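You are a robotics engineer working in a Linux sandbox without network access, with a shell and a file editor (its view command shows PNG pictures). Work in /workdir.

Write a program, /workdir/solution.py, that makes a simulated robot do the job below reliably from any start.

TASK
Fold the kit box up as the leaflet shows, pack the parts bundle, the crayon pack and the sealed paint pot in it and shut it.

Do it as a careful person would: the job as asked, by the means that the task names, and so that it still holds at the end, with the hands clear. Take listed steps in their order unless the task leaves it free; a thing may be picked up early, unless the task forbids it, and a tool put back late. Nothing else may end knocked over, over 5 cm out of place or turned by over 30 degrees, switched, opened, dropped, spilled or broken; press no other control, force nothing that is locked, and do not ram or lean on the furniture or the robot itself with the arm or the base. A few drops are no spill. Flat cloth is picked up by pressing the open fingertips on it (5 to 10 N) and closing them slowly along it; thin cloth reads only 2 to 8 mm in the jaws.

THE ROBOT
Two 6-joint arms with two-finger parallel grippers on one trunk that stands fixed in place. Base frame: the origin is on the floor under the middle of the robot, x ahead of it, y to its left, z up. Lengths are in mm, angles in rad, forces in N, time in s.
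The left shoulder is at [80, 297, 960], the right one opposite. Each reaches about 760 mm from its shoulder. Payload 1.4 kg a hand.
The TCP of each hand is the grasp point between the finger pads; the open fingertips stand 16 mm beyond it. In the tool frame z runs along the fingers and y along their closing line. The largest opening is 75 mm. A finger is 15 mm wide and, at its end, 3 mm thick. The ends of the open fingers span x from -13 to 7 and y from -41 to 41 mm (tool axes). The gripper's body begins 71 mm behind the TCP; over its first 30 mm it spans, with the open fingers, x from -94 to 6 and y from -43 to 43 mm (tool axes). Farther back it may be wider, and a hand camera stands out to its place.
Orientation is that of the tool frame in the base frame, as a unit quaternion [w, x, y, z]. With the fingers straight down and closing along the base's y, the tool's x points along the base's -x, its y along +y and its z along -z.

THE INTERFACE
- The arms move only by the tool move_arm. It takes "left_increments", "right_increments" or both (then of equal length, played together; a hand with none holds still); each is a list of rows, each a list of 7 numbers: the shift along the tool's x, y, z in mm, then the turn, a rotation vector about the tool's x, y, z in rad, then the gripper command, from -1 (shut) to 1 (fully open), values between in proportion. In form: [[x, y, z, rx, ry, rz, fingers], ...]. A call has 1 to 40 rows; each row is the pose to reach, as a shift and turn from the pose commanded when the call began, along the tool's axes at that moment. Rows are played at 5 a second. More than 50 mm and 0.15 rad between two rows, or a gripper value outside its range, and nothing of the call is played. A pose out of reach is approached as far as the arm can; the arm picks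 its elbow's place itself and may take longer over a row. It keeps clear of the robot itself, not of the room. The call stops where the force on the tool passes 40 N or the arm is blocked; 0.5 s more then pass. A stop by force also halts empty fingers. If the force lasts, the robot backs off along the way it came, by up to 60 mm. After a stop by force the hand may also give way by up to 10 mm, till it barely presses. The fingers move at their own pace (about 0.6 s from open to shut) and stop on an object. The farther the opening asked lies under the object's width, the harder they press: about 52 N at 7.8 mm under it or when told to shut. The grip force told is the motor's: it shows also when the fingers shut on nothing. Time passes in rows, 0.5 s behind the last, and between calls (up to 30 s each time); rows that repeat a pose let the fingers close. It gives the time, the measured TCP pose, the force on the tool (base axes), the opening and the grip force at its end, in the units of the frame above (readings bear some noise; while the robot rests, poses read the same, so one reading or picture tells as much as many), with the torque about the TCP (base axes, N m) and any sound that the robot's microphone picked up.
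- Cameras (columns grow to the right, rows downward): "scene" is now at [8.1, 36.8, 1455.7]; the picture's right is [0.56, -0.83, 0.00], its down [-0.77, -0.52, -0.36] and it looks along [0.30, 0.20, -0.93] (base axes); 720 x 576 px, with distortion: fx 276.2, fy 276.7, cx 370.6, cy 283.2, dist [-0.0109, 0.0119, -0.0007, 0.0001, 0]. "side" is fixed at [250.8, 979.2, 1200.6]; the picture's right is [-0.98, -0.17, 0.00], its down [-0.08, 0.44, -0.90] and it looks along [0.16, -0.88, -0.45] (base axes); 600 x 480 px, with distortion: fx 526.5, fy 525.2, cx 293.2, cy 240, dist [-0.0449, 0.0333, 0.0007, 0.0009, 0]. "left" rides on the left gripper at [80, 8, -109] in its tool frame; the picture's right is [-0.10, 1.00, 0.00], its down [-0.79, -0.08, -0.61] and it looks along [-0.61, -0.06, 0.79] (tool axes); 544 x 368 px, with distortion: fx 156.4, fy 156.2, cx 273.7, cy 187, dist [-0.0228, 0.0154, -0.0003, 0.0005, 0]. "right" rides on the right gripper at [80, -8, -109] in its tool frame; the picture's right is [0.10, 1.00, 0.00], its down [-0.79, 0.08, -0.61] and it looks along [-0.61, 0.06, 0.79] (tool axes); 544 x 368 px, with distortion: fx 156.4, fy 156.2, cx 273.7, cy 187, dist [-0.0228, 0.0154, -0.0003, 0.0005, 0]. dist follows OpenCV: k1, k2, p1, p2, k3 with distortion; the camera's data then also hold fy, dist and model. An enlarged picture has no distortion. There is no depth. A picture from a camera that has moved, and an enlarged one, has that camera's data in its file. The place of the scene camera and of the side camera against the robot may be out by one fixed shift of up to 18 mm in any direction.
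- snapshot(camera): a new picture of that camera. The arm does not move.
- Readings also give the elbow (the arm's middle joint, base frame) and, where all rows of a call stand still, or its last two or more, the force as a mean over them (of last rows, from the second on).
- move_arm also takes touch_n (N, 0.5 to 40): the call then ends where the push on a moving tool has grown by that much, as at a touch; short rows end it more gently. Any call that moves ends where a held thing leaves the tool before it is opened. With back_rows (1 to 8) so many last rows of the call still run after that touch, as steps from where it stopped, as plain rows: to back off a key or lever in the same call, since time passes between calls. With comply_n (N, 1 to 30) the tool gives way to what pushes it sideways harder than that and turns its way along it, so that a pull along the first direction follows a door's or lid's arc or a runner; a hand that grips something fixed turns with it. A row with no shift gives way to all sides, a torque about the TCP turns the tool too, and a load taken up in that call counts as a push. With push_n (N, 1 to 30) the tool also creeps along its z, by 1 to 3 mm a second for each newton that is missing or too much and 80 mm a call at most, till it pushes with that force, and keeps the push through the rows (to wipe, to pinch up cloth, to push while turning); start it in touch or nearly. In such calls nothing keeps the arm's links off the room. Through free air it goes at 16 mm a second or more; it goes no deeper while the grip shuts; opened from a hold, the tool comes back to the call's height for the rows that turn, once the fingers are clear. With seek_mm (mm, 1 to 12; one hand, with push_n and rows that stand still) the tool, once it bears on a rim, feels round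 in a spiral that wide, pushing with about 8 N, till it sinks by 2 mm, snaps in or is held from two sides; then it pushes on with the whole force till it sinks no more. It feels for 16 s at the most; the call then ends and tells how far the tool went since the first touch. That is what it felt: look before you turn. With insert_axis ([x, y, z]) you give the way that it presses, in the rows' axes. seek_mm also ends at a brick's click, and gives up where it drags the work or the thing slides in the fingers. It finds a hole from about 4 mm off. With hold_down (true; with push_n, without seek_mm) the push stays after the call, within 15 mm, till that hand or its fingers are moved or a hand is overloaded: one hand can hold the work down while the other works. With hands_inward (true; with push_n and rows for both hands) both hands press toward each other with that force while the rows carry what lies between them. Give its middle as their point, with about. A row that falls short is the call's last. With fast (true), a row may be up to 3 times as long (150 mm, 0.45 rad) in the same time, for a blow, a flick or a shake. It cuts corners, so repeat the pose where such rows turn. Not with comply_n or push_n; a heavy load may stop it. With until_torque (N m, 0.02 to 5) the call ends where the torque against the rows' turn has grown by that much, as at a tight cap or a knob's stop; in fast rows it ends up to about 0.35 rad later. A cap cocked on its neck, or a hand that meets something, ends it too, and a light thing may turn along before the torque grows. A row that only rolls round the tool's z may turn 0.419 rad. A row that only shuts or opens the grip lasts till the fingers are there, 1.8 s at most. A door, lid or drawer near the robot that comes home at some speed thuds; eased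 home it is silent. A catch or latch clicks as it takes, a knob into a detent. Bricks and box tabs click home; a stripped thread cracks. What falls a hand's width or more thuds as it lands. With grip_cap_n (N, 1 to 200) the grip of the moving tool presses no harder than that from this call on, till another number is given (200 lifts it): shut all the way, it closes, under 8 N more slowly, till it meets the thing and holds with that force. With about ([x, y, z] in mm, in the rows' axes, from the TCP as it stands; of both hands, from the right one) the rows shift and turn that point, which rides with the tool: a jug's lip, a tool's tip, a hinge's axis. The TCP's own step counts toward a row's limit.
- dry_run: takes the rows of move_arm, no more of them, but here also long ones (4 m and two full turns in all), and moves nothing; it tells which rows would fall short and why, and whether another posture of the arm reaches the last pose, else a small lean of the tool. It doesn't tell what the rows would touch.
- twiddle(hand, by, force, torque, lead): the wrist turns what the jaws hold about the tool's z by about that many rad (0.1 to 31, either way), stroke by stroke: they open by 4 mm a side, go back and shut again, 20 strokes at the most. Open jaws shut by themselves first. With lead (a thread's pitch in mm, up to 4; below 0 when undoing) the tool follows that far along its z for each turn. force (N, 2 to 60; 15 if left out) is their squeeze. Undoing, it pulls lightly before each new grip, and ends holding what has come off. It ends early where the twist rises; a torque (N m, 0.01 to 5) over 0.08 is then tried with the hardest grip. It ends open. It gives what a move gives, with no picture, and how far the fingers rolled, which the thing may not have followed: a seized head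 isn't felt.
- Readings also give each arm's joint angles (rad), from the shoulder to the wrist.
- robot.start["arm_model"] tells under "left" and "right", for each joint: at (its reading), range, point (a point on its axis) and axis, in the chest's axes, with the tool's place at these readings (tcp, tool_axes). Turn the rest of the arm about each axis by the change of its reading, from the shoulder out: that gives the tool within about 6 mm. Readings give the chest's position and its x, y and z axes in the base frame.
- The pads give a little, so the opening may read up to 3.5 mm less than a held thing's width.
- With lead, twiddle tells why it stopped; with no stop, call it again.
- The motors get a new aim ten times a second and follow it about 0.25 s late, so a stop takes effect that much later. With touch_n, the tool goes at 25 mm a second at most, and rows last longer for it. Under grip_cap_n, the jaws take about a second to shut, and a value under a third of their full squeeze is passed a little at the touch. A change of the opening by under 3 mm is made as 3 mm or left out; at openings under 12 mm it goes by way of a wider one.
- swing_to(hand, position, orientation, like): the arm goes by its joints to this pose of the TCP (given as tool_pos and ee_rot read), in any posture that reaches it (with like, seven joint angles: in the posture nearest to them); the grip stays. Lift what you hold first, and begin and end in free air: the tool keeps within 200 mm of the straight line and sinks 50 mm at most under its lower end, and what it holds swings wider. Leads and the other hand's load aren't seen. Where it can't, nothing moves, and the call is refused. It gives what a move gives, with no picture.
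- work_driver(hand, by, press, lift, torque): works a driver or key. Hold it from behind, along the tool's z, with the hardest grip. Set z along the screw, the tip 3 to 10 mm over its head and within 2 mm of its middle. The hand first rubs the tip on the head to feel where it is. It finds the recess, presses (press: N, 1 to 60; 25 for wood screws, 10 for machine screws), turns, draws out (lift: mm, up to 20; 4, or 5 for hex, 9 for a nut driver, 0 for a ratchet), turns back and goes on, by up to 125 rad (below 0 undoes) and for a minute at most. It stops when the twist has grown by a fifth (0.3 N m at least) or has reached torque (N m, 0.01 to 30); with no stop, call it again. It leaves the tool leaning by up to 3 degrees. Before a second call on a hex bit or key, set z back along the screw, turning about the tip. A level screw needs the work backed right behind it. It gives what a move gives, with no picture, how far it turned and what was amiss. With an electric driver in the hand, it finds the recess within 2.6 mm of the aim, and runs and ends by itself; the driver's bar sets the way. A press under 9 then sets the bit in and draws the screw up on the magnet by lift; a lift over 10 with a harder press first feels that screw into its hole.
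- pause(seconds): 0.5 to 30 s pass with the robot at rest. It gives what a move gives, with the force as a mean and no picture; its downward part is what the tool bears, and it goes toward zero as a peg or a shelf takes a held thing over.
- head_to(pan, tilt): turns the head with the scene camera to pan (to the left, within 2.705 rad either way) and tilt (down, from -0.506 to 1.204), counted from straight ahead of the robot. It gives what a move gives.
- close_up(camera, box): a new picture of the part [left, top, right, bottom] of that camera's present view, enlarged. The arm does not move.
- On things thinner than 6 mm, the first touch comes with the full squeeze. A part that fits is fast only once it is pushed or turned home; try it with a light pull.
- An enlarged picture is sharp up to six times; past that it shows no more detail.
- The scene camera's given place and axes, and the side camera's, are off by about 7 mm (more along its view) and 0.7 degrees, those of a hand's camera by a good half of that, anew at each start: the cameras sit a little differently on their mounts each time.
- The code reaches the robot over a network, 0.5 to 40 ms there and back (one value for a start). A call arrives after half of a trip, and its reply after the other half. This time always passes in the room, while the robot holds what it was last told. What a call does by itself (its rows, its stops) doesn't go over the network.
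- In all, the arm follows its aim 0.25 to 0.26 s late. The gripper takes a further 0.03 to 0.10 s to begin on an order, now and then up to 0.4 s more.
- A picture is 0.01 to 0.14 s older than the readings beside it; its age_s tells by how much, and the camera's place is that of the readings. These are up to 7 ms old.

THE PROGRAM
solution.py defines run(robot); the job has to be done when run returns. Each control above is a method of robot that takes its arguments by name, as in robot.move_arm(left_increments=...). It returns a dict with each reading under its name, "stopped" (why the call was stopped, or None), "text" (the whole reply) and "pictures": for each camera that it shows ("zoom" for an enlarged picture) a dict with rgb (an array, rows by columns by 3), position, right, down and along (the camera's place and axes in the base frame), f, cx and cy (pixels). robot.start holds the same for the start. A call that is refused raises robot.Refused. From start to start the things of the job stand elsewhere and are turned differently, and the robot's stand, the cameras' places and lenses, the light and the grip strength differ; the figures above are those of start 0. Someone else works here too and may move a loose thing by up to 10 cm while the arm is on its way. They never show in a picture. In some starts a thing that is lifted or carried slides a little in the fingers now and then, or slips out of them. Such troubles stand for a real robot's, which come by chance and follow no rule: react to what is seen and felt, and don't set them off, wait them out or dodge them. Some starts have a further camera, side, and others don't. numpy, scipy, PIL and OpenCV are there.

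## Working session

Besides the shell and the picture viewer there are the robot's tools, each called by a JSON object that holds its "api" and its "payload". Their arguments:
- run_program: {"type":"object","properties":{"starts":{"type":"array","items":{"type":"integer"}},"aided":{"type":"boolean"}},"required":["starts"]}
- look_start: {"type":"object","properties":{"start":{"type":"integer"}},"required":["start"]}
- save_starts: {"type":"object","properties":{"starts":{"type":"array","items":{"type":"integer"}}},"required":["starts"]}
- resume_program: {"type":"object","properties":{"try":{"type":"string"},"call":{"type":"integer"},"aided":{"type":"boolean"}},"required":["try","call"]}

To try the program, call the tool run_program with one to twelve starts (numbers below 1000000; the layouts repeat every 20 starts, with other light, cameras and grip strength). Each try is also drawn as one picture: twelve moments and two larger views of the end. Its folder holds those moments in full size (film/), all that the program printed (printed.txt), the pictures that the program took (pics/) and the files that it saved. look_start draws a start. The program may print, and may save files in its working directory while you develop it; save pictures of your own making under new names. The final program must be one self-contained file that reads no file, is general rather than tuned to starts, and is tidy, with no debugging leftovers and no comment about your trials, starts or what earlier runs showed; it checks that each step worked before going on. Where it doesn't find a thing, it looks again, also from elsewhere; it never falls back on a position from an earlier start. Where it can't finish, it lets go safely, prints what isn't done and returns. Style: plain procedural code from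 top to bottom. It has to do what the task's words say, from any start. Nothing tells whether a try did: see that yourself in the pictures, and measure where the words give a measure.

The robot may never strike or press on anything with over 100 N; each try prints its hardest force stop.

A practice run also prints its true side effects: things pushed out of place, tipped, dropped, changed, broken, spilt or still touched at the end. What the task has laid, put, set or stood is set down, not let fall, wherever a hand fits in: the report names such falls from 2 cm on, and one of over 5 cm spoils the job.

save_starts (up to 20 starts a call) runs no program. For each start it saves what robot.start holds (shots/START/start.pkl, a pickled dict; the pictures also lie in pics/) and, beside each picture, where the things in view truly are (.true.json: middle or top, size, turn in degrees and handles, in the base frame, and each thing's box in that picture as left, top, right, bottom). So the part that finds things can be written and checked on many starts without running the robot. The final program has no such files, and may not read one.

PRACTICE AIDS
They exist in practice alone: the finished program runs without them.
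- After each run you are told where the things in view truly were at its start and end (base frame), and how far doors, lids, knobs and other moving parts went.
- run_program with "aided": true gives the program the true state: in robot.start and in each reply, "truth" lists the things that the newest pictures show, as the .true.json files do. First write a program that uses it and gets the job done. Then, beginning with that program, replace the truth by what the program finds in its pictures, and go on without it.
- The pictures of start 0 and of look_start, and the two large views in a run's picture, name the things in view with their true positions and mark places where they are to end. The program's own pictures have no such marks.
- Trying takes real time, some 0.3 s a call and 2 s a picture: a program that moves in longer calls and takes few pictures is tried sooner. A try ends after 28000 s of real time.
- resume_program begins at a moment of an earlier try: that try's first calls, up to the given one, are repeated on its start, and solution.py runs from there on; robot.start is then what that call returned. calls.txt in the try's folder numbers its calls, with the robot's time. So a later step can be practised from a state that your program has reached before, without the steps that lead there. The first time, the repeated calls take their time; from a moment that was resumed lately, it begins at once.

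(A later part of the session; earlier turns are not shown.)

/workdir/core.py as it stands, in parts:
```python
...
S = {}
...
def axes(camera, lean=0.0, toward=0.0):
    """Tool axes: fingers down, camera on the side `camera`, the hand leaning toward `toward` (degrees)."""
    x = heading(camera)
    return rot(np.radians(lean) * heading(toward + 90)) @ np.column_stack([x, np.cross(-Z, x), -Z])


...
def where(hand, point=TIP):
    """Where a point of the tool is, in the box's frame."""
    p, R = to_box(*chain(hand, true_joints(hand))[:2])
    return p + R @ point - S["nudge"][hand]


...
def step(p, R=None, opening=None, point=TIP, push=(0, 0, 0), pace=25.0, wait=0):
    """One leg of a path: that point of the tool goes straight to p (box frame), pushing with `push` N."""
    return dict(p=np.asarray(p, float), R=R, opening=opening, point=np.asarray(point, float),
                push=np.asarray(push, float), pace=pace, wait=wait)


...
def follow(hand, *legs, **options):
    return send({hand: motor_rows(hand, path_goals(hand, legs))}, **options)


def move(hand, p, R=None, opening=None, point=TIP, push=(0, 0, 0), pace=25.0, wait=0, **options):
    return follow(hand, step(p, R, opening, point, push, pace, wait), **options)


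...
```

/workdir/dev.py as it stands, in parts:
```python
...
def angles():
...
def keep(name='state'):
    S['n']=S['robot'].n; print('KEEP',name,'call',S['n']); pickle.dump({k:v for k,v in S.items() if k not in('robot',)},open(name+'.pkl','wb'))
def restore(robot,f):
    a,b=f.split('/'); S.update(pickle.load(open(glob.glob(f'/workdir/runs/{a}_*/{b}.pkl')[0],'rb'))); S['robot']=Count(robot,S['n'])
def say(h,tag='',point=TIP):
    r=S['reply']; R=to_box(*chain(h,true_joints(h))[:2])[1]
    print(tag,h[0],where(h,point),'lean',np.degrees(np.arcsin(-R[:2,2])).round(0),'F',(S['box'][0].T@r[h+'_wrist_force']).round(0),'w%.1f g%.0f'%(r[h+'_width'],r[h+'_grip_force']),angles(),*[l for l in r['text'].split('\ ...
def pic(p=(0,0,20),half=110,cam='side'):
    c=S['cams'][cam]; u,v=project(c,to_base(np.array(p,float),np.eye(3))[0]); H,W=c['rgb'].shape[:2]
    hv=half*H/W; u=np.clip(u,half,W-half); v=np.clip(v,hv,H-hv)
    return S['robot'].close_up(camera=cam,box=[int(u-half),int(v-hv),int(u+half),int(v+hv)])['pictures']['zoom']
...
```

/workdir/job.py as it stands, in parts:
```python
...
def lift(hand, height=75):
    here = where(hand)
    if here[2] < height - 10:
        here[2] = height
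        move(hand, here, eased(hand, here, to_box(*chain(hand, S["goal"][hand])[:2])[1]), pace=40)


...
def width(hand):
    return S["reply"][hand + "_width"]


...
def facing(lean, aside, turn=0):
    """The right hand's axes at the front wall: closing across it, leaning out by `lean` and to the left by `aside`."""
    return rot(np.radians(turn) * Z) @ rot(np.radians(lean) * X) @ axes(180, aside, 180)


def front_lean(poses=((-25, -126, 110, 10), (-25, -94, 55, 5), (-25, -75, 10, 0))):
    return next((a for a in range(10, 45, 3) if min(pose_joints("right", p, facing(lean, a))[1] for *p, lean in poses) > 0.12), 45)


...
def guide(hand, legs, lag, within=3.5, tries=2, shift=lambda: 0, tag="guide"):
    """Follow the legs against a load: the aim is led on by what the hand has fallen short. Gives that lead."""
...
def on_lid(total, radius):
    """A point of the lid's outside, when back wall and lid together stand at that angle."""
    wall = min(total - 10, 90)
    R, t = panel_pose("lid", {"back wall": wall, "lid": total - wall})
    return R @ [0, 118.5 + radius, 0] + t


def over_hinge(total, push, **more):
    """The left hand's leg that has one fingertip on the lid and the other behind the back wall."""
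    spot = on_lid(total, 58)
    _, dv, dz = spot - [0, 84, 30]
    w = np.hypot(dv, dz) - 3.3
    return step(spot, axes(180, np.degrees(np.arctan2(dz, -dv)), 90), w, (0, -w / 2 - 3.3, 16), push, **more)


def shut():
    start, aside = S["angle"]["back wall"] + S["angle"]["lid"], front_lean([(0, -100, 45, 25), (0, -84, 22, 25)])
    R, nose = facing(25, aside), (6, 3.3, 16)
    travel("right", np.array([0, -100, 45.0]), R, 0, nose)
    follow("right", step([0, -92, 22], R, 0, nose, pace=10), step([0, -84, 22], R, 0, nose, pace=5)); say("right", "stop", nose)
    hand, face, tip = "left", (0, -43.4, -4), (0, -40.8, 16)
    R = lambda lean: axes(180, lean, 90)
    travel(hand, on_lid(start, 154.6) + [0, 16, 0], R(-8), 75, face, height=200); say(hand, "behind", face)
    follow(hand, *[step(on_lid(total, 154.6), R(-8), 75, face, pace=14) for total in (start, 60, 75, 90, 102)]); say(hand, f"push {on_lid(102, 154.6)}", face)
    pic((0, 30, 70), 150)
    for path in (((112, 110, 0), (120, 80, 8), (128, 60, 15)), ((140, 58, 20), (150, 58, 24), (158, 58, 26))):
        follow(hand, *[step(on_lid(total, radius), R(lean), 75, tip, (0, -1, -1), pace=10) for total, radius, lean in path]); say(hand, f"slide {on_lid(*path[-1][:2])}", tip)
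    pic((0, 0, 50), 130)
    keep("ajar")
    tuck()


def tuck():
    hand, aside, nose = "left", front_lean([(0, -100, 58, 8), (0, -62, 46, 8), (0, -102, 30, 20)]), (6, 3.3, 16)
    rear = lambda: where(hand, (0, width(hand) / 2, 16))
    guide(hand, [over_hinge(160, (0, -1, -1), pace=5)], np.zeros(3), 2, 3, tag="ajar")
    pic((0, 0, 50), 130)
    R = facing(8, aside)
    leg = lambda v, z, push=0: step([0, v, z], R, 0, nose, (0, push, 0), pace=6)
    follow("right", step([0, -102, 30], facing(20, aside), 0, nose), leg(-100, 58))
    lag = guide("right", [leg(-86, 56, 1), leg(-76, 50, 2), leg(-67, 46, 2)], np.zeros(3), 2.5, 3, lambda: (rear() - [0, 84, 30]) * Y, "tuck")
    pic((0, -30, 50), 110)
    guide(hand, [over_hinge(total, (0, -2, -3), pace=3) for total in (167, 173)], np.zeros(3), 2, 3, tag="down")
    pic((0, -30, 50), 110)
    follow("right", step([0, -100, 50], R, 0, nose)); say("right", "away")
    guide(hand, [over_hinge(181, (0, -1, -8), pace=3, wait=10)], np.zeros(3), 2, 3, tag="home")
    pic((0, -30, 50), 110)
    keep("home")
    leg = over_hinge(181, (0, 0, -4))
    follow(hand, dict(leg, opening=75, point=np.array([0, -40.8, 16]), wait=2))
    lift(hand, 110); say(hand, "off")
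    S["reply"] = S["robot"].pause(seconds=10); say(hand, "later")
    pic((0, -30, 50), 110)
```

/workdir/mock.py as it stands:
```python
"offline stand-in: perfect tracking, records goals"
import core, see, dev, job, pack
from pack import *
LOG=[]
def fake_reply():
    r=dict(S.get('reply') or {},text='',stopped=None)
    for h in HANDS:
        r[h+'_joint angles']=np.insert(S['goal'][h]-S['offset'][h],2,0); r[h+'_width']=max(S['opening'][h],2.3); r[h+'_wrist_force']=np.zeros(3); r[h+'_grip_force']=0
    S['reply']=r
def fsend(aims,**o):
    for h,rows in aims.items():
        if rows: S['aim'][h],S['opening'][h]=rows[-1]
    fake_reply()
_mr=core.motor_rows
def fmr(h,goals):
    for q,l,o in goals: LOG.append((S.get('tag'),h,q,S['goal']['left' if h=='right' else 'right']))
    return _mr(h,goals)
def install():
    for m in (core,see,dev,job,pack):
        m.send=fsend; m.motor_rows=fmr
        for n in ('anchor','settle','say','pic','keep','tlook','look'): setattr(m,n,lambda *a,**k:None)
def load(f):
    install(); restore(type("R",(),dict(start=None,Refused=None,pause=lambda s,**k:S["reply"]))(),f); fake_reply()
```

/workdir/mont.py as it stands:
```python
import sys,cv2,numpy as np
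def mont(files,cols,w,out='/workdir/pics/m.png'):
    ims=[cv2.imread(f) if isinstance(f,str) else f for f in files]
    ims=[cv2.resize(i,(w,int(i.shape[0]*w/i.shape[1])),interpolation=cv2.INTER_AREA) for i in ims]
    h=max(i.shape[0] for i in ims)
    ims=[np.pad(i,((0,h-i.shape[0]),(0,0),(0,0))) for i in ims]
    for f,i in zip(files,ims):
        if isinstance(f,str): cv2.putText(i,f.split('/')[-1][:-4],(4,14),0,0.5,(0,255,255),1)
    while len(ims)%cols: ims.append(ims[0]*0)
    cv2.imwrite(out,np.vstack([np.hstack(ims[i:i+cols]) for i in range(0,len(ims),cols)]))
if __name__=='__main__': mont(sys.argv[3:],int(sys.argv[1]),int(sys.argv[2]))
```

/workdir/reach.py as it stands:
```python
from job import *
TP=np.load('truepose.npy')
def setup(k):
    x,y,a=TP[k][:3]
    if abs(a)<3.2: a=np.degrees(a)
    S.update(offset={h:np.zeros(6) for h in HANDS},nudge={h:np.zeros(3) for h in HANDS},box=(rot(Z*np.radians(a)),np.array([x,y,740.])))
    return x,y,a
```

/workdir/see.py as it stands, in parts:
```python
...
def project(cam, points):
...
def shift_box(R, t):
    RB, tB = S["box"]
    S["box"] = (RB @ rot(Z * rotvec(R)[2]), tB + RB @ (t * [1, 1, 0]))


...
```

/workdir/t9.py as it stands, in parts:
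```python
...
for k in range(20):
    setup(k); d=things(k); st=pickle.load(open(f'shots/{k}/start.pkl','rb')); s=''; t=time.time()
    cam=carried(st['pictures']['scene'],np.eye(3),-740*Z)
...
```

View /workdir/pics/m.png

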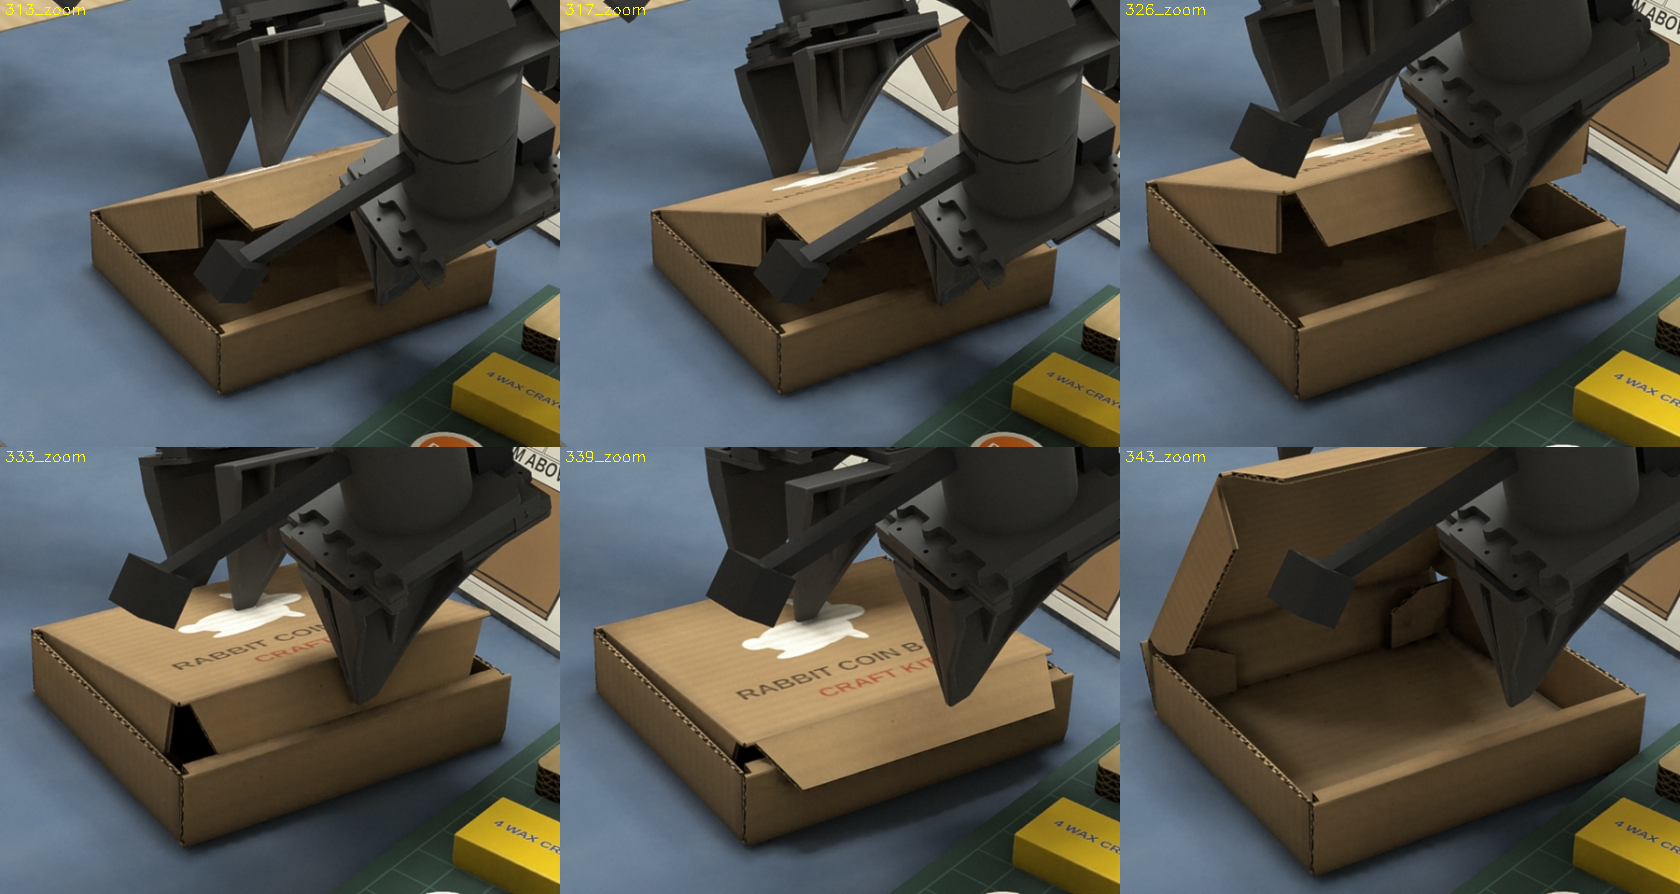

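```bash
cd /workdir && python3 - <<'E'
s=open('job.py').read()
old=s[s.index('def tuck():'):s.index('    keep("home")')]
new='''def tuck():
    hand, aside, nose = "left", front_lean([(0, -100, 58, 8), (0, -62, 46, 8), (0, -102, 30, 20)]), (6, 3.3, 16)
    front, rear = lambda: where(hand, (0, -width(hand) / 2 - 3.3, 16)), lambda: where(hand, (0, width(hand) / 2, 16))
    guide(hand, [over_hinge(161, (0, -4, -5), pace=5)], np.zeros(3), 4, 1, tag="ajar")
    say("right", "clamped", nose); print(rear())
    S["nudge"]["right"][1] += where("right", nose)[1] + 165.7 - rear()[1]
    shift_box(np.eye(3), (rear() - [0, 82.85, 0]) * Y)
    print(S["nudge"])
    move(hand, **over_hinge(162, (0, -1, -5)))
    R = facing(8, aside)
    leg = lambda v, z, push=0: step([0, v, z], R, 0, nose, (0, push, 0), pace=6)
    follow("right", step([0, -102, 30], facing(20, aside), 0, nose), leg(-100, 58), leg(-86, 56, 1), leg(-76, 50, 2))
    lag = np.zeros(3)
    for v in (-66, -62, -58):
        lag = guide("right", [leg(v, 46, 3)], lag, 2.5, 3, lambda: (rear() - [0, 82.85, 0]) * Y, "tuck"); print(rear())
        pic((0, -30, 50), 110)
        follow(hand, over_hinge(168, (0, -2, -7), pace=3), over_hinge(176, (0, -2, -12), pace=3, wait=3)); print("down", front(), rear(), angles())
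        pic((0, -30, 50), 110)
        if front()[2] < 47:
            break
        follow(hand, over_hinge(163, (0, -1, -4), pace=3))
    follow("right", step([0, -100, 50], R, 0, nose)); say("right", "away")
    follow(hand, over_hinge(182, (0, -2, -16), pace=3, wait=10)); print("home", front(), rear(), angles())
    pic((0, -30, 50), 110)
'''
s=s.replace(old,new)
open('job.py','w').write(s)
E
cat > solution.py <<'E'
import sys; sys.path.insert(0,'/workdir')
from pack import *
def run(robot):
    restore(robot,'083/ajar')
    tuck()
E
python3 -c "
from mock import *
load('083/ajar'); job.tuck(); print(len(LOG))" | tail -3
```

```text
down [ 0.  23.7 43.7] [ 0. 84. 30.] 
home [ 0.  23.5 37.7] [ 0. 84. 30.] 
61
```

{"api": "resume_program", "payload": {"try": "083_start18", "call": 265, "aided": true}}

```text
start 18: the program ran to its end; ended at 486 s after 16 calls; force stops 0; side effects: kit box lid is still touched; picture: runs/084_start18/film.png
truly, at the start (base frame, mm): kit box middle [376.0, 122.0, 741.0], turned 35.0 degrees; parts bundle middle [658.0, -39.0, 755.0], turned -37.0 degrees; kit box inside top [375.0, 123.0, 743.0], turned 35.0 degrees; crayon pack middle [610.0, -103.0, 755.0], turned -37.0 degrees; sealed paint pot middle [563.0, -168.0, 759.0], turned -37.0 degrees; kit box left side middle [284.0, 57.0, 741.0], turned to 0.0 degrees (shut 90.0, open 0.0); kit box left front ear middle [342.0, -25.0, 741.0], turned to 0.0 degrees (shut 90.0, open 0.0); kit box back wall middle [319.0, 204.0, 741.0], turned to -0.0 degrees (shut 90.0, open 0.0); kit box left back ear middle [227.0, 139.0, 741.0], turned to 0.0 degrees (shut 90.0, open 0.0); kit box front wall middle [434.0, 40.0, 741.0], turned to -0.0 degrees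 (shut 90.0, open 0.0); kit box wall top middle [446.0, 22.0, 741.0], turned to 0.0 degrees (shut 90.0, open 0.0); kit box right side middle [468.0, 187.0, 741.0], turned to 0.0 degrees (shut 90.0, open 0.0); kit box inner wall middle [459.0, 4.0, 741.0], turned to 0.0 degrees (shut 90.0, open 0.0); kit box lid middle [264.0, 282.0, 741.0], turned to 0.0 degrees (shut 90.0, open 0.0); kit box right back ear middle [411.0, 268.0, 741.0], turned to 0.0 degrees (shut 90.0, open 0.0); kit box left lid wing middle [178.0, 225.0, 741.0], turned to 0.0 degrees (shut 90.0, open 0.0)
truly, at the end (base frame, mm): kit box middle [483.0, 13.0, 741.0], turned 37.0 degrees; parts bundle middle [658.0, -39.0, 755.0], turned -37.0 degrees; kit box inside top [482.0, 14.0, 743.0], turned 37.0 degrees; crayon pack middle [610.0, -103.0, 755.0], turned -37.0 degrees; sealed paint pot middle [563.0, -168.0, 759.0], turned -37.0 degrees; kit box wall top middle [531.0, -50.0, 779.0], turned to 81.2 degrees (shut 90.0, open 0.0); kit box lid middle [449.0, 58.0, 839.0], turned to 59.2 degrees (shut 90.0, open 0.0); kit box inner wall middle [528.0, -47.0, 761.0], turned to 97.6 degrees (shut 90.0, open 0.0); kit box front wall middle [533.0, -52.0, 760.0], turned to 89.2 degrees (shut 90.0, open 0.0); kit box right lid wing middle [528.0, 102.0, 834.0], turned to 89.7 degrees (shut 90.0, open 0.0); kit box lid flap middle [482.0, 15.0, 909.0], turned to 36.7 degrees (shut 90.0, open 0.0); kit box left front ear middle [473.0, -93.0, 760.0], turned to 89.4 degrees (shut 90.0, open 0.0); kit box back wall middle [429.0, 85.0, 758.0], turned to 63.4 degrees (shut 90.0, open 0.0); goods board middle [610.0, -104.0, 743.0], turned -37.0 degrees; kit box left lid wing middle [385.0, -6.0, 834.0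], turned to 89.1 degrees (shut 90.0, open 0.0); kit box right back ear middle [494.0, 119.0, 760.0], turned to 92.1 degrees (shut 90.0, open 0.0)
truly, parts that move: kit box left side turns from 90 (shut) to 0 (open) degrees: 0 at the start, 0 to 88.5 on the way, 88.4 at the end; kit box left front ear turns from 90 (shut) to 0 (open) degrees: 0 at the start, 0 to 89.4 on the way, 89.4 at the end; kit box back wall turns from 90 (shut) to 0 (open) degrees: -0 at the start, -0 to 90.9 on the way, 63.4 at the end; kit box left back ear turns from 90 (shut) to 0 (open) degrees: 0 at the start, 0 to 94.4 on the way, 91.1 at the end; kit box front wall turns from 90 (shut) to 0 (open) degrees: -0 at the start, -0 to 89.3 on the way, 89.2 at the end; kit box wall top turns from 90 (shut) to 0 (open) degrees: 0 at the start, 0 to 81.2 on the way, 81.2 at the end; kit box right side turns from 90 (shut) to 0 (open) degrees: 0 at the start, 0 to 90.5 on the way, 90.5 at the end; kit box inner wall turns from 90 (shut) to 0 (open) degrees: 0 at the start, 0 to 97.8 on the way, 97.6 at the end
ajar [ 1.  5. -4.] l [-1.  22.  62.6] lean [ 0. 28.] F [-2.  7.  6.] w60.0 g1 LID=66 box 475,33,741 36 t0
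clamped r [  1.9 -86.   25. ] lean [-23. -22.] F [ 4. -1. -1.] w0.0 g39 
[-0.8 78.1 32.8]
{'left': array([0., 0., 0.]), 'right': array([0. , 1.7, 0. ])}
tuck [-4.  4. -9.] r [  4.4 -59.8  54.9] lean [-20.  -8.] F [ 8. -5.  1.] w0.0 g39 BW=87 LID=86 FL=57 box 470,40,741 37 t0
tuck [-4.  3. -6.] r [  4.1 -55.9  51.8] lean [-21.  -7.] F [ 9. -5.  2.] w0.0 g39 LBE=89 RBE=90 BW=85 LID=89 FL=48 box 468,41,741 37 t0
tuck [-4.  2. -4.] r [  3.6 -53.4  49.5] lean [-21.  -7.] F [ 9. -5.  3.] w0.0 g39 FL=45 box 467,42,741 37 t0
[-3.5 97.6 21.7]
down [-2.  34.  40.2] [-2.2 96.3 29. ] LBE=91 RBE=92 BW=91 LID=86 FL=33
away r [   8.  -103.3   53.6] lean [-19.  -8.] F [-15.   3.  -1.] w0.0 g39 FL=31 box 468,42,741 37 t0
home [-1.8 34.2 37.9] [-2.  94.6 32.2] FL=17
KEEP home call 277
off l [ -0.2  67.8 109.2] lean [0. 8.] F [-0.  0. -3.] w74.9 g0 BW=64 LID=59 FL=37 box 483,13,741 37 t0
later l [  1.   67.4 110.4] lean [0. 8.] F [ 1.  0. -1.] w74.9 g0
```

```bash
cd /workdir && python3 mont.py 3 560 $(ls runs/084_start18/pics/*zoom.png | tail -4 | head -3)
```

```text
(no output)
```

View /workdir/pics/m.png

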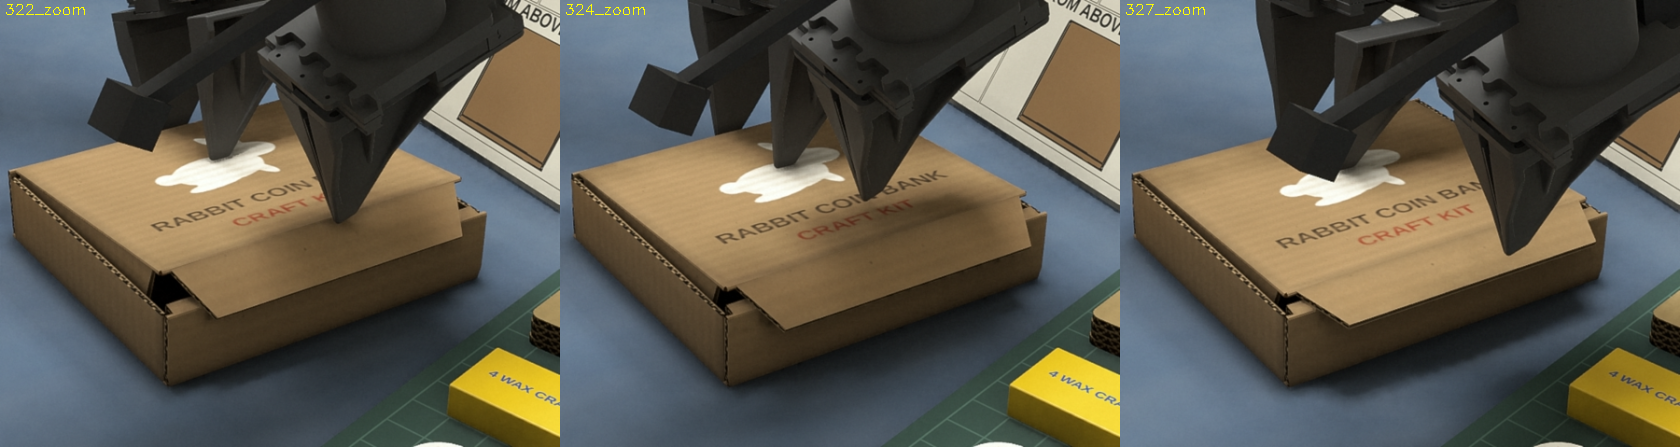

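```bash
cd /workdir && python3 - <<'E'
s=open('job.py').read()
old=s[s.index('def tuck():'):s.index('    keep("home")')]
new='''def tuck():
    hand, aside, nose = "left", front_lean([(0, -100, 58, 4), (0, -62, 46, 4), (0, -102, 30, 20)]), (6, 3.3, 16)
    front, rear = lambda: where(hand, (0, -width(hand) / 2 - 3.3, 16)), lambda: where(hand, (0, width(hand) / 2, 16))
    shift = lambda: (rear() - [0, 82.85, 0]) * Y
    lower = guide(hand, [over_hinge(158, (0, -1, -2), pace=5)], np.zeros(3), 4, 3, tag="ajar")
    R = facing(4, aside)
    leg = lambda v, z, push=0: step([0, v, z], R, 0, nose, (0, push, 0), pace=6)
    follow("right", step([0, -104, 30], facing(20, aside), 0, nose), leg(-104, 60))
    lag = guide("right", [leg(-86, 58, 1), leg(-74, 50, 3)], np.zeros(3), 3, 1, shift, "near")
    for v in (-64, -60, -56):
        lag = guide("right", [leg(v, 46, 4)], lag, 2.5, 3, shift, "tuck"); print(front(), rear())
        pic((0, -30, 50), 110)
        guide(hand, [over_hinge(165, (0, -2, -4), pace=3)], lower, 3, 1, tag="low")
        lag = guide("right", [leg(v, 46, 4)], lag, 2.5, 2, shift, "tuck")
        guide(hand, [over_hinge(176, (0, -2, -9), pace=3, wait=3)], lower, 3, 2, tag="down")
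        pic((0, -30, 50), 110)
        if front()[2] < 46:
            break
        guide(hand, [over_hinge(160, (0, -1, -2), pace=3)], lower, 4, 2, tag="again")
    follow("right", step([0, -100, 50], R, 0, nose)); say("right", "away")
    guide(hand, [over_hinge(182, (0, -2, -14), pace=3, wait=10)], lower, 3, 2, tag="home")
    pic((0, -30, 50), 110)
'''
s=s.replace(old,new)
s=s.replace('''    lift(hand, 110); say(hand, "off")''','''    move(hand, where(hand) + [0, 90, 130], pace=15); say(hand, "off")''')
open('job.py','w').write(s)
E
python3 -c "
from mock import *
load('083/ajar'); job.tuck(); print(len(LOG))" | tail -3
```

```text
[ 0.  28.2 61.3] [ 0. 84. 30.]
80
```

{"api": "resume_program", "payload": {"try": "083_start18", "call": 265, "aided": true}}

```text
start 18: the program crashed; ended at 472 s after 14 calls; force stops 0; side effects: kit box lid is still touched; kit box flap is still touched; picture: runs/085_start18/film.png
truly, at the start (base frame, mm): kit box middle [376.0, 122.0, 741.0], turned 35.0 degrees; parts bundle middle [658.0, -39.0, 755.0], turned -37.0 degrees; kit box inside top [375.0, 123.0, 743.0], turned 35.0 degrees; crayon pack middle [610.0, -103.0, 755.0], turned -37.0 degrees; sealed paint pot middle [563.0, -168.0, 759.0], turned -37.0 degrees; kit box left side middle [284.0, 57.0, 741.0], turned to 0.0 degrees (shut 90.0, open 0.0); kit box left front ear middle [342.0, -25.0, 741.0], turned to 0.0 degrees (shut 90.0, open 0.0); kit box back wall middle [319.0, 204.0, 741.0], turned to -0.0 degrees (shut 90.0, open 0.0); kit box left back ear middle [227.0, 139.0, 741.0], turned to 0.0 degrees (shut 90.0, open 0.0); kit box front wall middle [434.0, 40.0, 741.0], turned to -0.0 degrees (shut 90.0, open 0.0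); kit box wall top middle [446.0, 22.0, 741.0], turned to 0.0 degrees (shut 90.0, open 0.0); kit box right side middle [468.0, 187.0, 741.0], turned to 0.0 degrees (shut 90.0, open 0.0); kit box inner wall middle [459.0, 4.0, 741.0], turned to 0.0 degrees (shut 90.0, open 0.0); kit box lid middle [264.0, 282.0, 741.0], turned to 0.0 degrees (shut 90.0, open 0.0); kit box right back ear middle [411.0, 268.0, 741.0], turned to 0.0 degrees (shut 90.0, open 0.0); kit box left lid wing middle [178.0, 225.0, 741.0], turned to 0.0 degrees (shut 90.0, open 0.0)
truly, at the end (base frame, mm): kit box middle [466.0, 38.0, 741.0], turned 33.0 degrees; parts bundle middle [658.0, -39.0, 755.0], turned -37.0 degrees; kit box inside top [465.0, 39.0, 743.0], turned 33.0 degrees; crayon pack middle [610.0, -103.0, 755.0], turned -37.0 degrees; sealed paint pot middle [563.0, -168.0, 759.0], turned -37.0 degrees; kit box lid flap middle [502.0, -16.0, 804.0], turned to 93.2 degrees (shut 90.0, open 0.0); kit box wall top middle [509.0, -28.0, 779.0], turned to 81.0 degrees (shut 90.0, open 0.0); kit box inner wall middle [507.0, -25.0, 761.0], turned to 97.7 degrees (shut 90.0, open 0.0); kit box front wall middle [511.0, -31.0, 760.0], turned to 89.2 degrees (shut 90.0, open 0.0); kit box back wall middle [420.0, 108.0, 760.0], turned to 83.2 degrees (shut 90.0, open 0.0); kit box lid middle [459.0, 48.0, 798.0], turned to 81.7 degrees (shut 90.0, open 0.0); kit box left front ear middle [449.0, -67.0, 761.0], turned to 89.4 degrees (shut 90.0, open 0.0); kit box left back ear middle [362.0, 63.0, 760.0], turned to 88.8 degrees (shut 90.0, open 0.0); kit box right lid wing middle [538.0, 92.0, 785.0], turned to 89.5 degrees (shut 90.0, open 0.0); kit box left lid wing middle [388.0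, -7.0, 786.0], turned to 89.1 degrees (shut 90.0, open 0.0); kit box right side middle [544.0, 89.0, 760.0], turned to 90.5 degrees (shut 90.0, open 0.0)
truly, parts that move: kit box left side turns from 90 (shut) to 0 (open) degrees: 0 at the start, 0 to 0 on the way, 0 at the end; kit box left front ear turns from 90 (shut) to 0 (open) degrees: 0 at the start, 0 to 89.4 on the way, 89.4 at the end; kit box back wall turns from 90 (shut) to 0 (open) degrees: -0 at the start, -0 to 90.9 on the way, 83.2 at the end; kit box left back ear turns from 90 (shut) to 0 (open) degrees: 0 at the start, 0 to 94.3 on the way, 88.8 at the end; kit box front wall turns from 90 (shut) to 0 (open) degrees: -0 at the start, -0 to 89.3 on the way, 89.2 at the end; kit box wall top turns from 90 (shut) to 0 (open) degrees: 0 at the start, 0 to 81 on the way, 81 at the end; kit box right side turns from 90 (shut) to 0 (open) degrees: 0 at the start, 0 to 90.5 on the way, 90.5 at the end; kit box inner wall turns from 90 (shut) to 0 (open) degrees: 0 at the start, 0 to 97.7 on the way, 97.7 at the end
ajar [-0.  3. -6.] l [ 0.  24.9 67. ] lean [ 0. 30.] F [-1.  0.  5.] w61.2 g0  box 473,34,741 36 t0
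ajar [-1.  2. -3.] l [ 0.6 25.8 63.9] lean [ 0. 31.] F [-1.  1.  5.] w61.2 g1 LID=64 box 473,33,741 36 t0
near [-2. -3. -4.] r [  2.5 -84.9  62. ] lean [-19.  -4.] F [ 7. -1. -1.] w0.0 g39 
near [-3. -0. -4.] r [  2.7 -75.6  53.6] lean [-20.  -4.] F [ 8. -5.  0.] w0.0 g39 FL=84
tuck [-2.  3. -2.] r [  2.3 -67.7  47.8] lean [-20.  -4.] F [ 6. -5. -1.] w0.0 g39 BW=88 LID=68 FL=96 box 473,34,741 36 t0
tuck [-2.  4. -0.] r [  1.8 -66.4  46.3] lean [-21.  -4.] F [ 8. -7. -1.] w0.0 g39 BW=86 LID=71 box 472,34,741 36 t0
tuck [-1.  4.  1.] r [  1.1 -66.2  45.2] lean [-21.  -3.] F [13. -7. -0.] w0.0 g39 FL=94 box 471,34,741 35 t0
[-1.2 29.1 61.3] [-0.9 84.6 29.3]
low [ 3. -4. -5.] l [-2.9 30.3 59.8] lean [ 1. 24.] F [-1.  9. 10.] w60.8 g0 BW=82 LID=75
tuck [0. 7. 4.] r [ -0.5 -65.   41.9] lean [-21.  -3.] F [ 8. -7. -1.] w0.0 g39 LBE=90 RBE=92 LID=77 FL=92 box 470,34,741 35 t0
tuck [2. 8. 4.] r [ -1.5 -65.4  42.4] lean [-21.  -1.] F [-4. -8. -3.] w0.0 g39 
   ! None ['left hand out of reach, approached as far as the arm can: row 11 (row 11: the arm would meet the other arm; short by 5.0 mm and 0.035 rad)']
Traceback (most recent call last):
  File "solution.py", line 5, in run
    tuck()
    ~~~~^^
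  File "/workdir/job.py", line 351, in tuck
    guide(hand, [over_hinge(176, (0, -2, -9), pace=3, wait=3)], lower, 3, 2, tag="down")
    ~~~~~^^^^^^^^^^^^^^^^^^^^^^^^^^^^^^^^^^^^^^^^^^^^^^^^^^^^^^^^^^^^^^^^^^^^^^^^^^^^^^^
  File "/workdir/job.py", line 209, in guide
    follow(hand, dict(leg, p=leg["p"] + shift() + lag))
    ~~~~~~^^^^^^^^^^^^^^^^^^^^^^^^^^^^^^^^^^^^^^^^^^^^^
  File "/workdir/core.py", line 221, in follow
    return send({hand: motor_rows(hand, path_goals(hand, legs))}, **options)
  File "/workdir/core.py", line 163, in send
    raise Stuck(stopped or "out of reach")
core.Stuck: out of reach
```

```bash
cd /workdir && python3 - <<'E'
s=open('job.py').read()
old=s[s.index('    spot = on_lid(total, 58)'):s.index('def shut():')]
new='''    spot, lean = on_lid(total, 58), np.interp(total, [158, 180], [28, 24])
    w = (84 - spot[1]) / np.cos(np.radians(lean)) - 3.3
    return step(spot, axes(180, lean, 90), w, (0, -w / 2 - 3.3, 16), push, **more)


'''
s=s.replace(old,new)
s=s.replace('R = facing(4, aside)','R = facing(9, aside)').replace('[(0, -100, 58, 4), (0, -62, 46, 4), (0, -102, 30, 20)]','[(0, -100, 58, 9), (0, -62, 46, 9), (0, -102, 30, 20)]')
old=s[s.index('        guide(hand, [over_hinge(165'):s.index('        guide(hand, [over_hinge(176')]
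s=s.replace(old,'')
s=s.replace('[over_hinge(176, (0, -2, -9), pace=3, wait=3)]','[over_hinge(176, (0, -4, -11), pace=3, wait=3)]')
s=s.replace('lag = guide("right", [leg(v, 46, 4)], lag, 2.5, 3, shift, "tuck")','lag = guide("right", [leg(v, 47, 6)], lag, 3.5, 2, shift, "tuck")')
open('job.py','w').write(s)
E
```

```text
(no output)
```

{"api": "resume_program", "payload": {"try": "083_start18", "call": 265, "aided": true}}

```text
start 18: the program ran to its end; ended at 491 s after 20 calls; force stops 0; side effects: none; picture: runs/086_start18/film.png
truly, at the start (base frame, mm): kit box middle [376.0, 122.0, 741.0], turned 35.0 degrees; parts bundle middle [658.0, -39.0, 755.0], turned -37.0 degrees; kit box inside top [375.0, 123.0, 743.0], turned 35.0 degrees; crayon pack middle [610.0, -103.0, 755.0], turned -37.0 degrees; sealed paint pot middle [563.0, -168.0, 759.0], turned -37.0 degrees; kit box left side middle [284.0, 57.0, 741.0], turned to 0.0 degrees (shut 90.0, open 0.0); kit box left front ear middle [342.0, -25.0, 741.0], turned to 0.0 degrees (shut 90.0, open 0.0); kit box back wall middle [319.0, 204.0, 741.0], turned to -0.0 degrees (shut 90.0, open 0.0); kit box left back ear middle [227.0, 139.0, 741.0], turned to 0.0 degrees (shut 90.0, open 0.0); kit box front wall middle [434.0, 40.0, 741.0], turned to -0.0 degrees (shut 90.0, open 0.0); kit box wall top middle [446.0, 22.0, 741.0], turned to 0.0 degrees (shut 90.0, open 0.0); kit box right side middle [468.0, 187.0, 741.0], turned to 0.0 degrees (shut 90.0, open 0.0); kit box inner wall middle [459.0, 4.0, 741.0], turned to 0.0 degrees (shut 90.0, open 0.0); kit box lid middle [264.0, 282.0, 741.0], turned to 0.0 degrees (shut 90.0, open 0.0); kit box right back ear middle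 [411.0, 268.0, 741.0], turned to 0.0 degrees (shut 90.0, open 0.0); kit box left lid wing middle [178.0, 225.0, 741.0], turned to 0.0 degrees (shut 90.0, open 0.0)
truly, at the end (base frame, mm): kit box middle [474.0, 35.0, 741.0], turned 36.0 degrees; parts bundle middle [658.0, -39.0, 755.0], turned -37.0 degrees; kit box inside top [473.0, 36.0, 743.0], turned 36.0 degrees; crayon pack middle [610.0, -103.0, 755.0], turned -37.0 degrees; sealed paint pot middle [563.0, -168.0, 759.0], turned -37.0 degrees; kit box wall top middle [520.0, -29.0, 779.0], turned to 81.0 degrees (shut 90.0, open 0.0); kit box front wall middle [522.0, -31.0, 760.0], turned to 89.2 degrees (shut 90.0, open 0.0); kit box inner wall middle [518.0, -26.0, 761.0], turned to 97.7 degrees (shut 90.0, open 0.0); kit box lid flap middle [515.0, -22.0, 758.0], turned to 83.2 degrees (shut 90.0, open 0.0); kit box left front ear middle [462.0, -71.0, 760.0], turned to 89.5 degrees (shut 90.0, open 0.0); goods board middle [610.0, -103.0, 743.0], turned -37.0 degrees; kit box lid middle [469.0, 41.0, 775.0], turned to 96.0 degrees (shut 90.0, open 0.0); kit box right side middle [549.0, 90.0, 760.0], turned to 90.5 degrees (shut 90.0, open 0.0); kit box left side middle [398.0, -21.0, 760.0], turned to 89.6 degrees (shut 90.0, open 0.0); kit box left lid wing middle [398.0, -14.0, 761.0], turned to 89.1 degrees (shut 90.0, open 0.0); kit box back wall middle [425.0, 102.0, 760.0], turned to 86.4 degrees (shut 90.0, open 0.0)
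truly, parts that move: kit box left side turns from 90 (shut) to 0 (open) degrees: 0 at the start, 0 to 89.6 on the way, 89.6 at the end; kit box left front ear turns from 90 (shut) to 0 (open) degrees: 0 at the start, 0 to 89.5 on the way, 89.5 at the end; kit box back wall turns from 90 (shut) to 0 (open) degrees: -0 at the start, -0 to 90.9 on the way, 86.4 at the end; kit box left back ear turns from 90 (shut) to 0 (open) degrees: 0 at the start, 0 to 95.8 on the way, 90.8 at the end; kit box front wall turns from 90 (shut) to 0 (open) degrees: -0 at the start, -0 to 89.3 on the way, 89.2 at the end; kit box wall top turns from 90 (shut) to 0 (open) degrees: 0 at the start, 0 to 81 on the way, 81 at the end; kit box right side turns from 90 (shut) to 0 (open) degrees: 0 at the start, 0 to 90.5 on the way, 90.5 at the end; kit box inner wall turns from 90 (shut) to 0 (open) degrees: 0 at the start, 0 to 97.7 on the way, 97.7 at the end
ajar [ 2.  4. -6.] l [-2.1 23.8 67.6] lean [ 0. 29.] F [-0.  1.  7.] w60.0 g0  box 473,34,741 36 t0
ajar [-1.  3. -7.] l [ 0.8 25.7 67.9] lean [ 1. 30.] F [-1.  1.  9.] w60.0 g0 
ajar [-0.  3. -7.] l [ 0.4 25.3 68.5] lean [ 1. 31.] F [ 0.  1. 11.] w60.0 g0  box 473,33,741 36 t0
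near [ 1. -7. -2.] r [ -1.  -82.1  60.1] lean [-19.  -9.] F [ 0. -2. -0.] w0.0 g39  box 474,33,741 36 t0
near [ 1. -2.  0.] r [ -1.  -75.7  49.6] lean [-19. -10.] F [ 3. -3.  2.] w0.0 g39 FL=78
tuck [ 1. -7.  2.] r [ -1.2 -60.1  44.5] lean [-18. -11.] F [ 4. -6.  0.] w0.0 g39 FL=108
tuck [ 2. -7.  2.] r [ -2.  -60.2  44.5] lean [-18. -12.] F [-13.  -0.  -1.] w0.0 g39 LID=59
[ 0.3 25.2 69. ] [ 0.6 79.3 36.7]
down [-2.  1.  8.] l [ 2.3 22.9 35.4] lean [ 1. 27.] F [ 1.  3. 13.] w63.1 g1 LID=92 FL=88 box 475,35,741 36 t0
down [-2. -1.  7.] l [ 1.9 24.5 36.8] lean [-1. 26.] F [ 3. -3.  6.] w63.1 g2 LBE=92 BW=88 LID=95 FL=85
away r [   3.1 -101.9   48.5] lean [-18.  -9.] F [-15.   3.   0.] w0.0 g39 
home [-1.  0.  4.] l [ 1.5 23.2 33.6] lean [ 0. 26.] F [-3.  7. 19.] w63.1 g2 LBE=94 BW=91 LID=92 FL=89
home [-1. -1.  3.] l [ 0.6 24.2 34.6] lean [-0. 26.] F [ 3. -0. 13.] w63.5 g3 BW=89 LID=94 FL=86
KEEP home call 281
off l [  0.8 150.2 150.8] lean [ 0. 24.] F [-1. -1. -2.] w74.9 g0 LS=90 LID=96 FL=83 box 474,35,741 36 t0
later l [  1.6 150.  151.4] lean [ 0. 24.] F [-1. -1. -2.] w74.9 g0
```

```bash
cd /workdir
python3 mont.py 2 560 $(ls runs/086_start18/pics/*zoom.png | tail -4)
```

```text
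(no output)
```

View /workdir/pics/m.png

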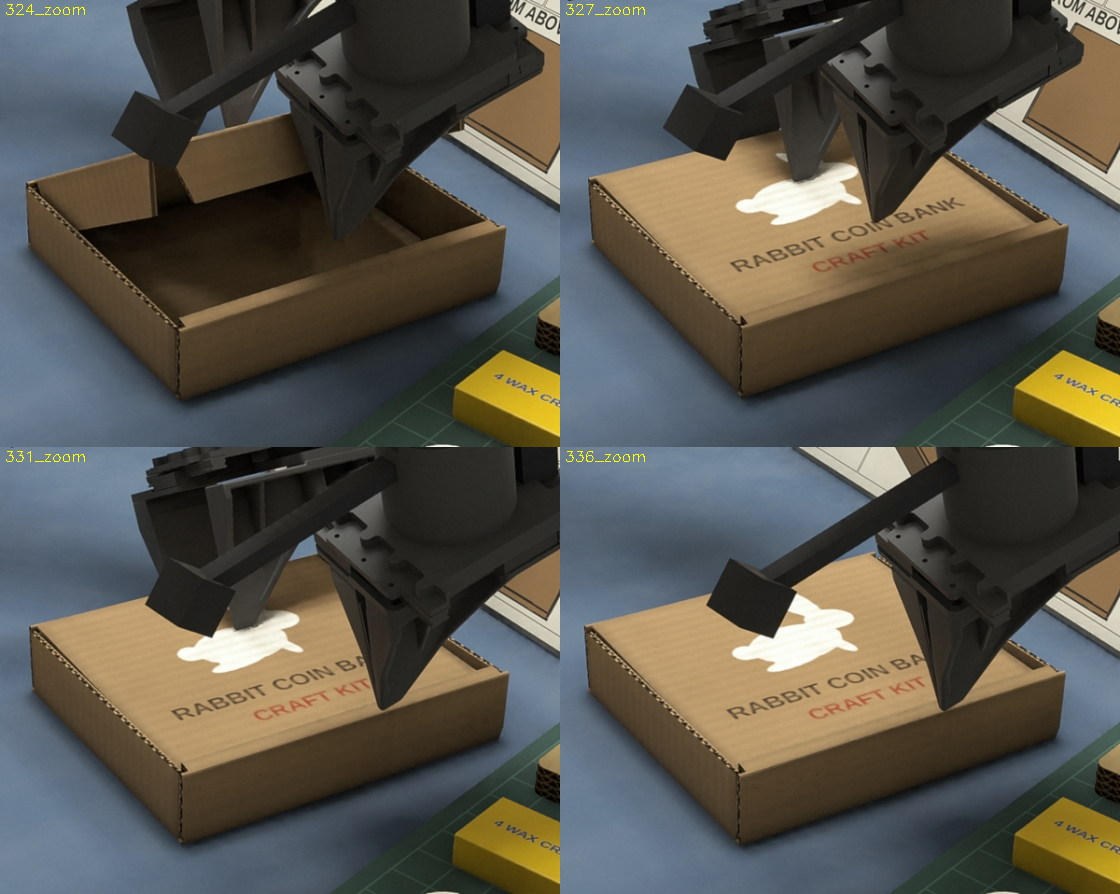

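```bash
cd /workdir && cat > t10.py <<'E'
from t7 import *
ims=[]
for k in range(20):
    x,y,a=setup(k); st=pickle.load(open(f'shots/{k}/start.pkl','rb')); cam=st['pictures']['scene']
    gx,gy=np.meshgrid(np.arange(1000,0,-3.),np.arange(700,-450,-3.),indexing='ij')
    at=project(cam,np.stack([gx,gy,740+0*gx],-1)).astype(np.float32)
    im=cv2.remap(cam['rgb'],at[...,0],at[...,1],cv2.INTER_LINEAR)[...,::-1].copy()
    px=lambda p:(int((700-p[1])/3),int((1000-p[0])/3))
    for yy in (300,-300): cv2.circle(im,px((60,yy)),4,(0,0,255),-1)
    cv2.line(im,px((150,450)),px((150,-450)),(0,255,255),1); cv2.putText(im,f"{k} {x:.0f},{y:.0f},{a:.0f}",(3,14),0,.5,(0,255,255),1,cv2.LINE_AA)
    ims.append(im)
cv2.imwrite('pics/m.png',np.vstack([np.hstack(ims[i:i+5]) for i in range(0,20,5)]))
E
python3 t10.py
```

```text
(no output)
```

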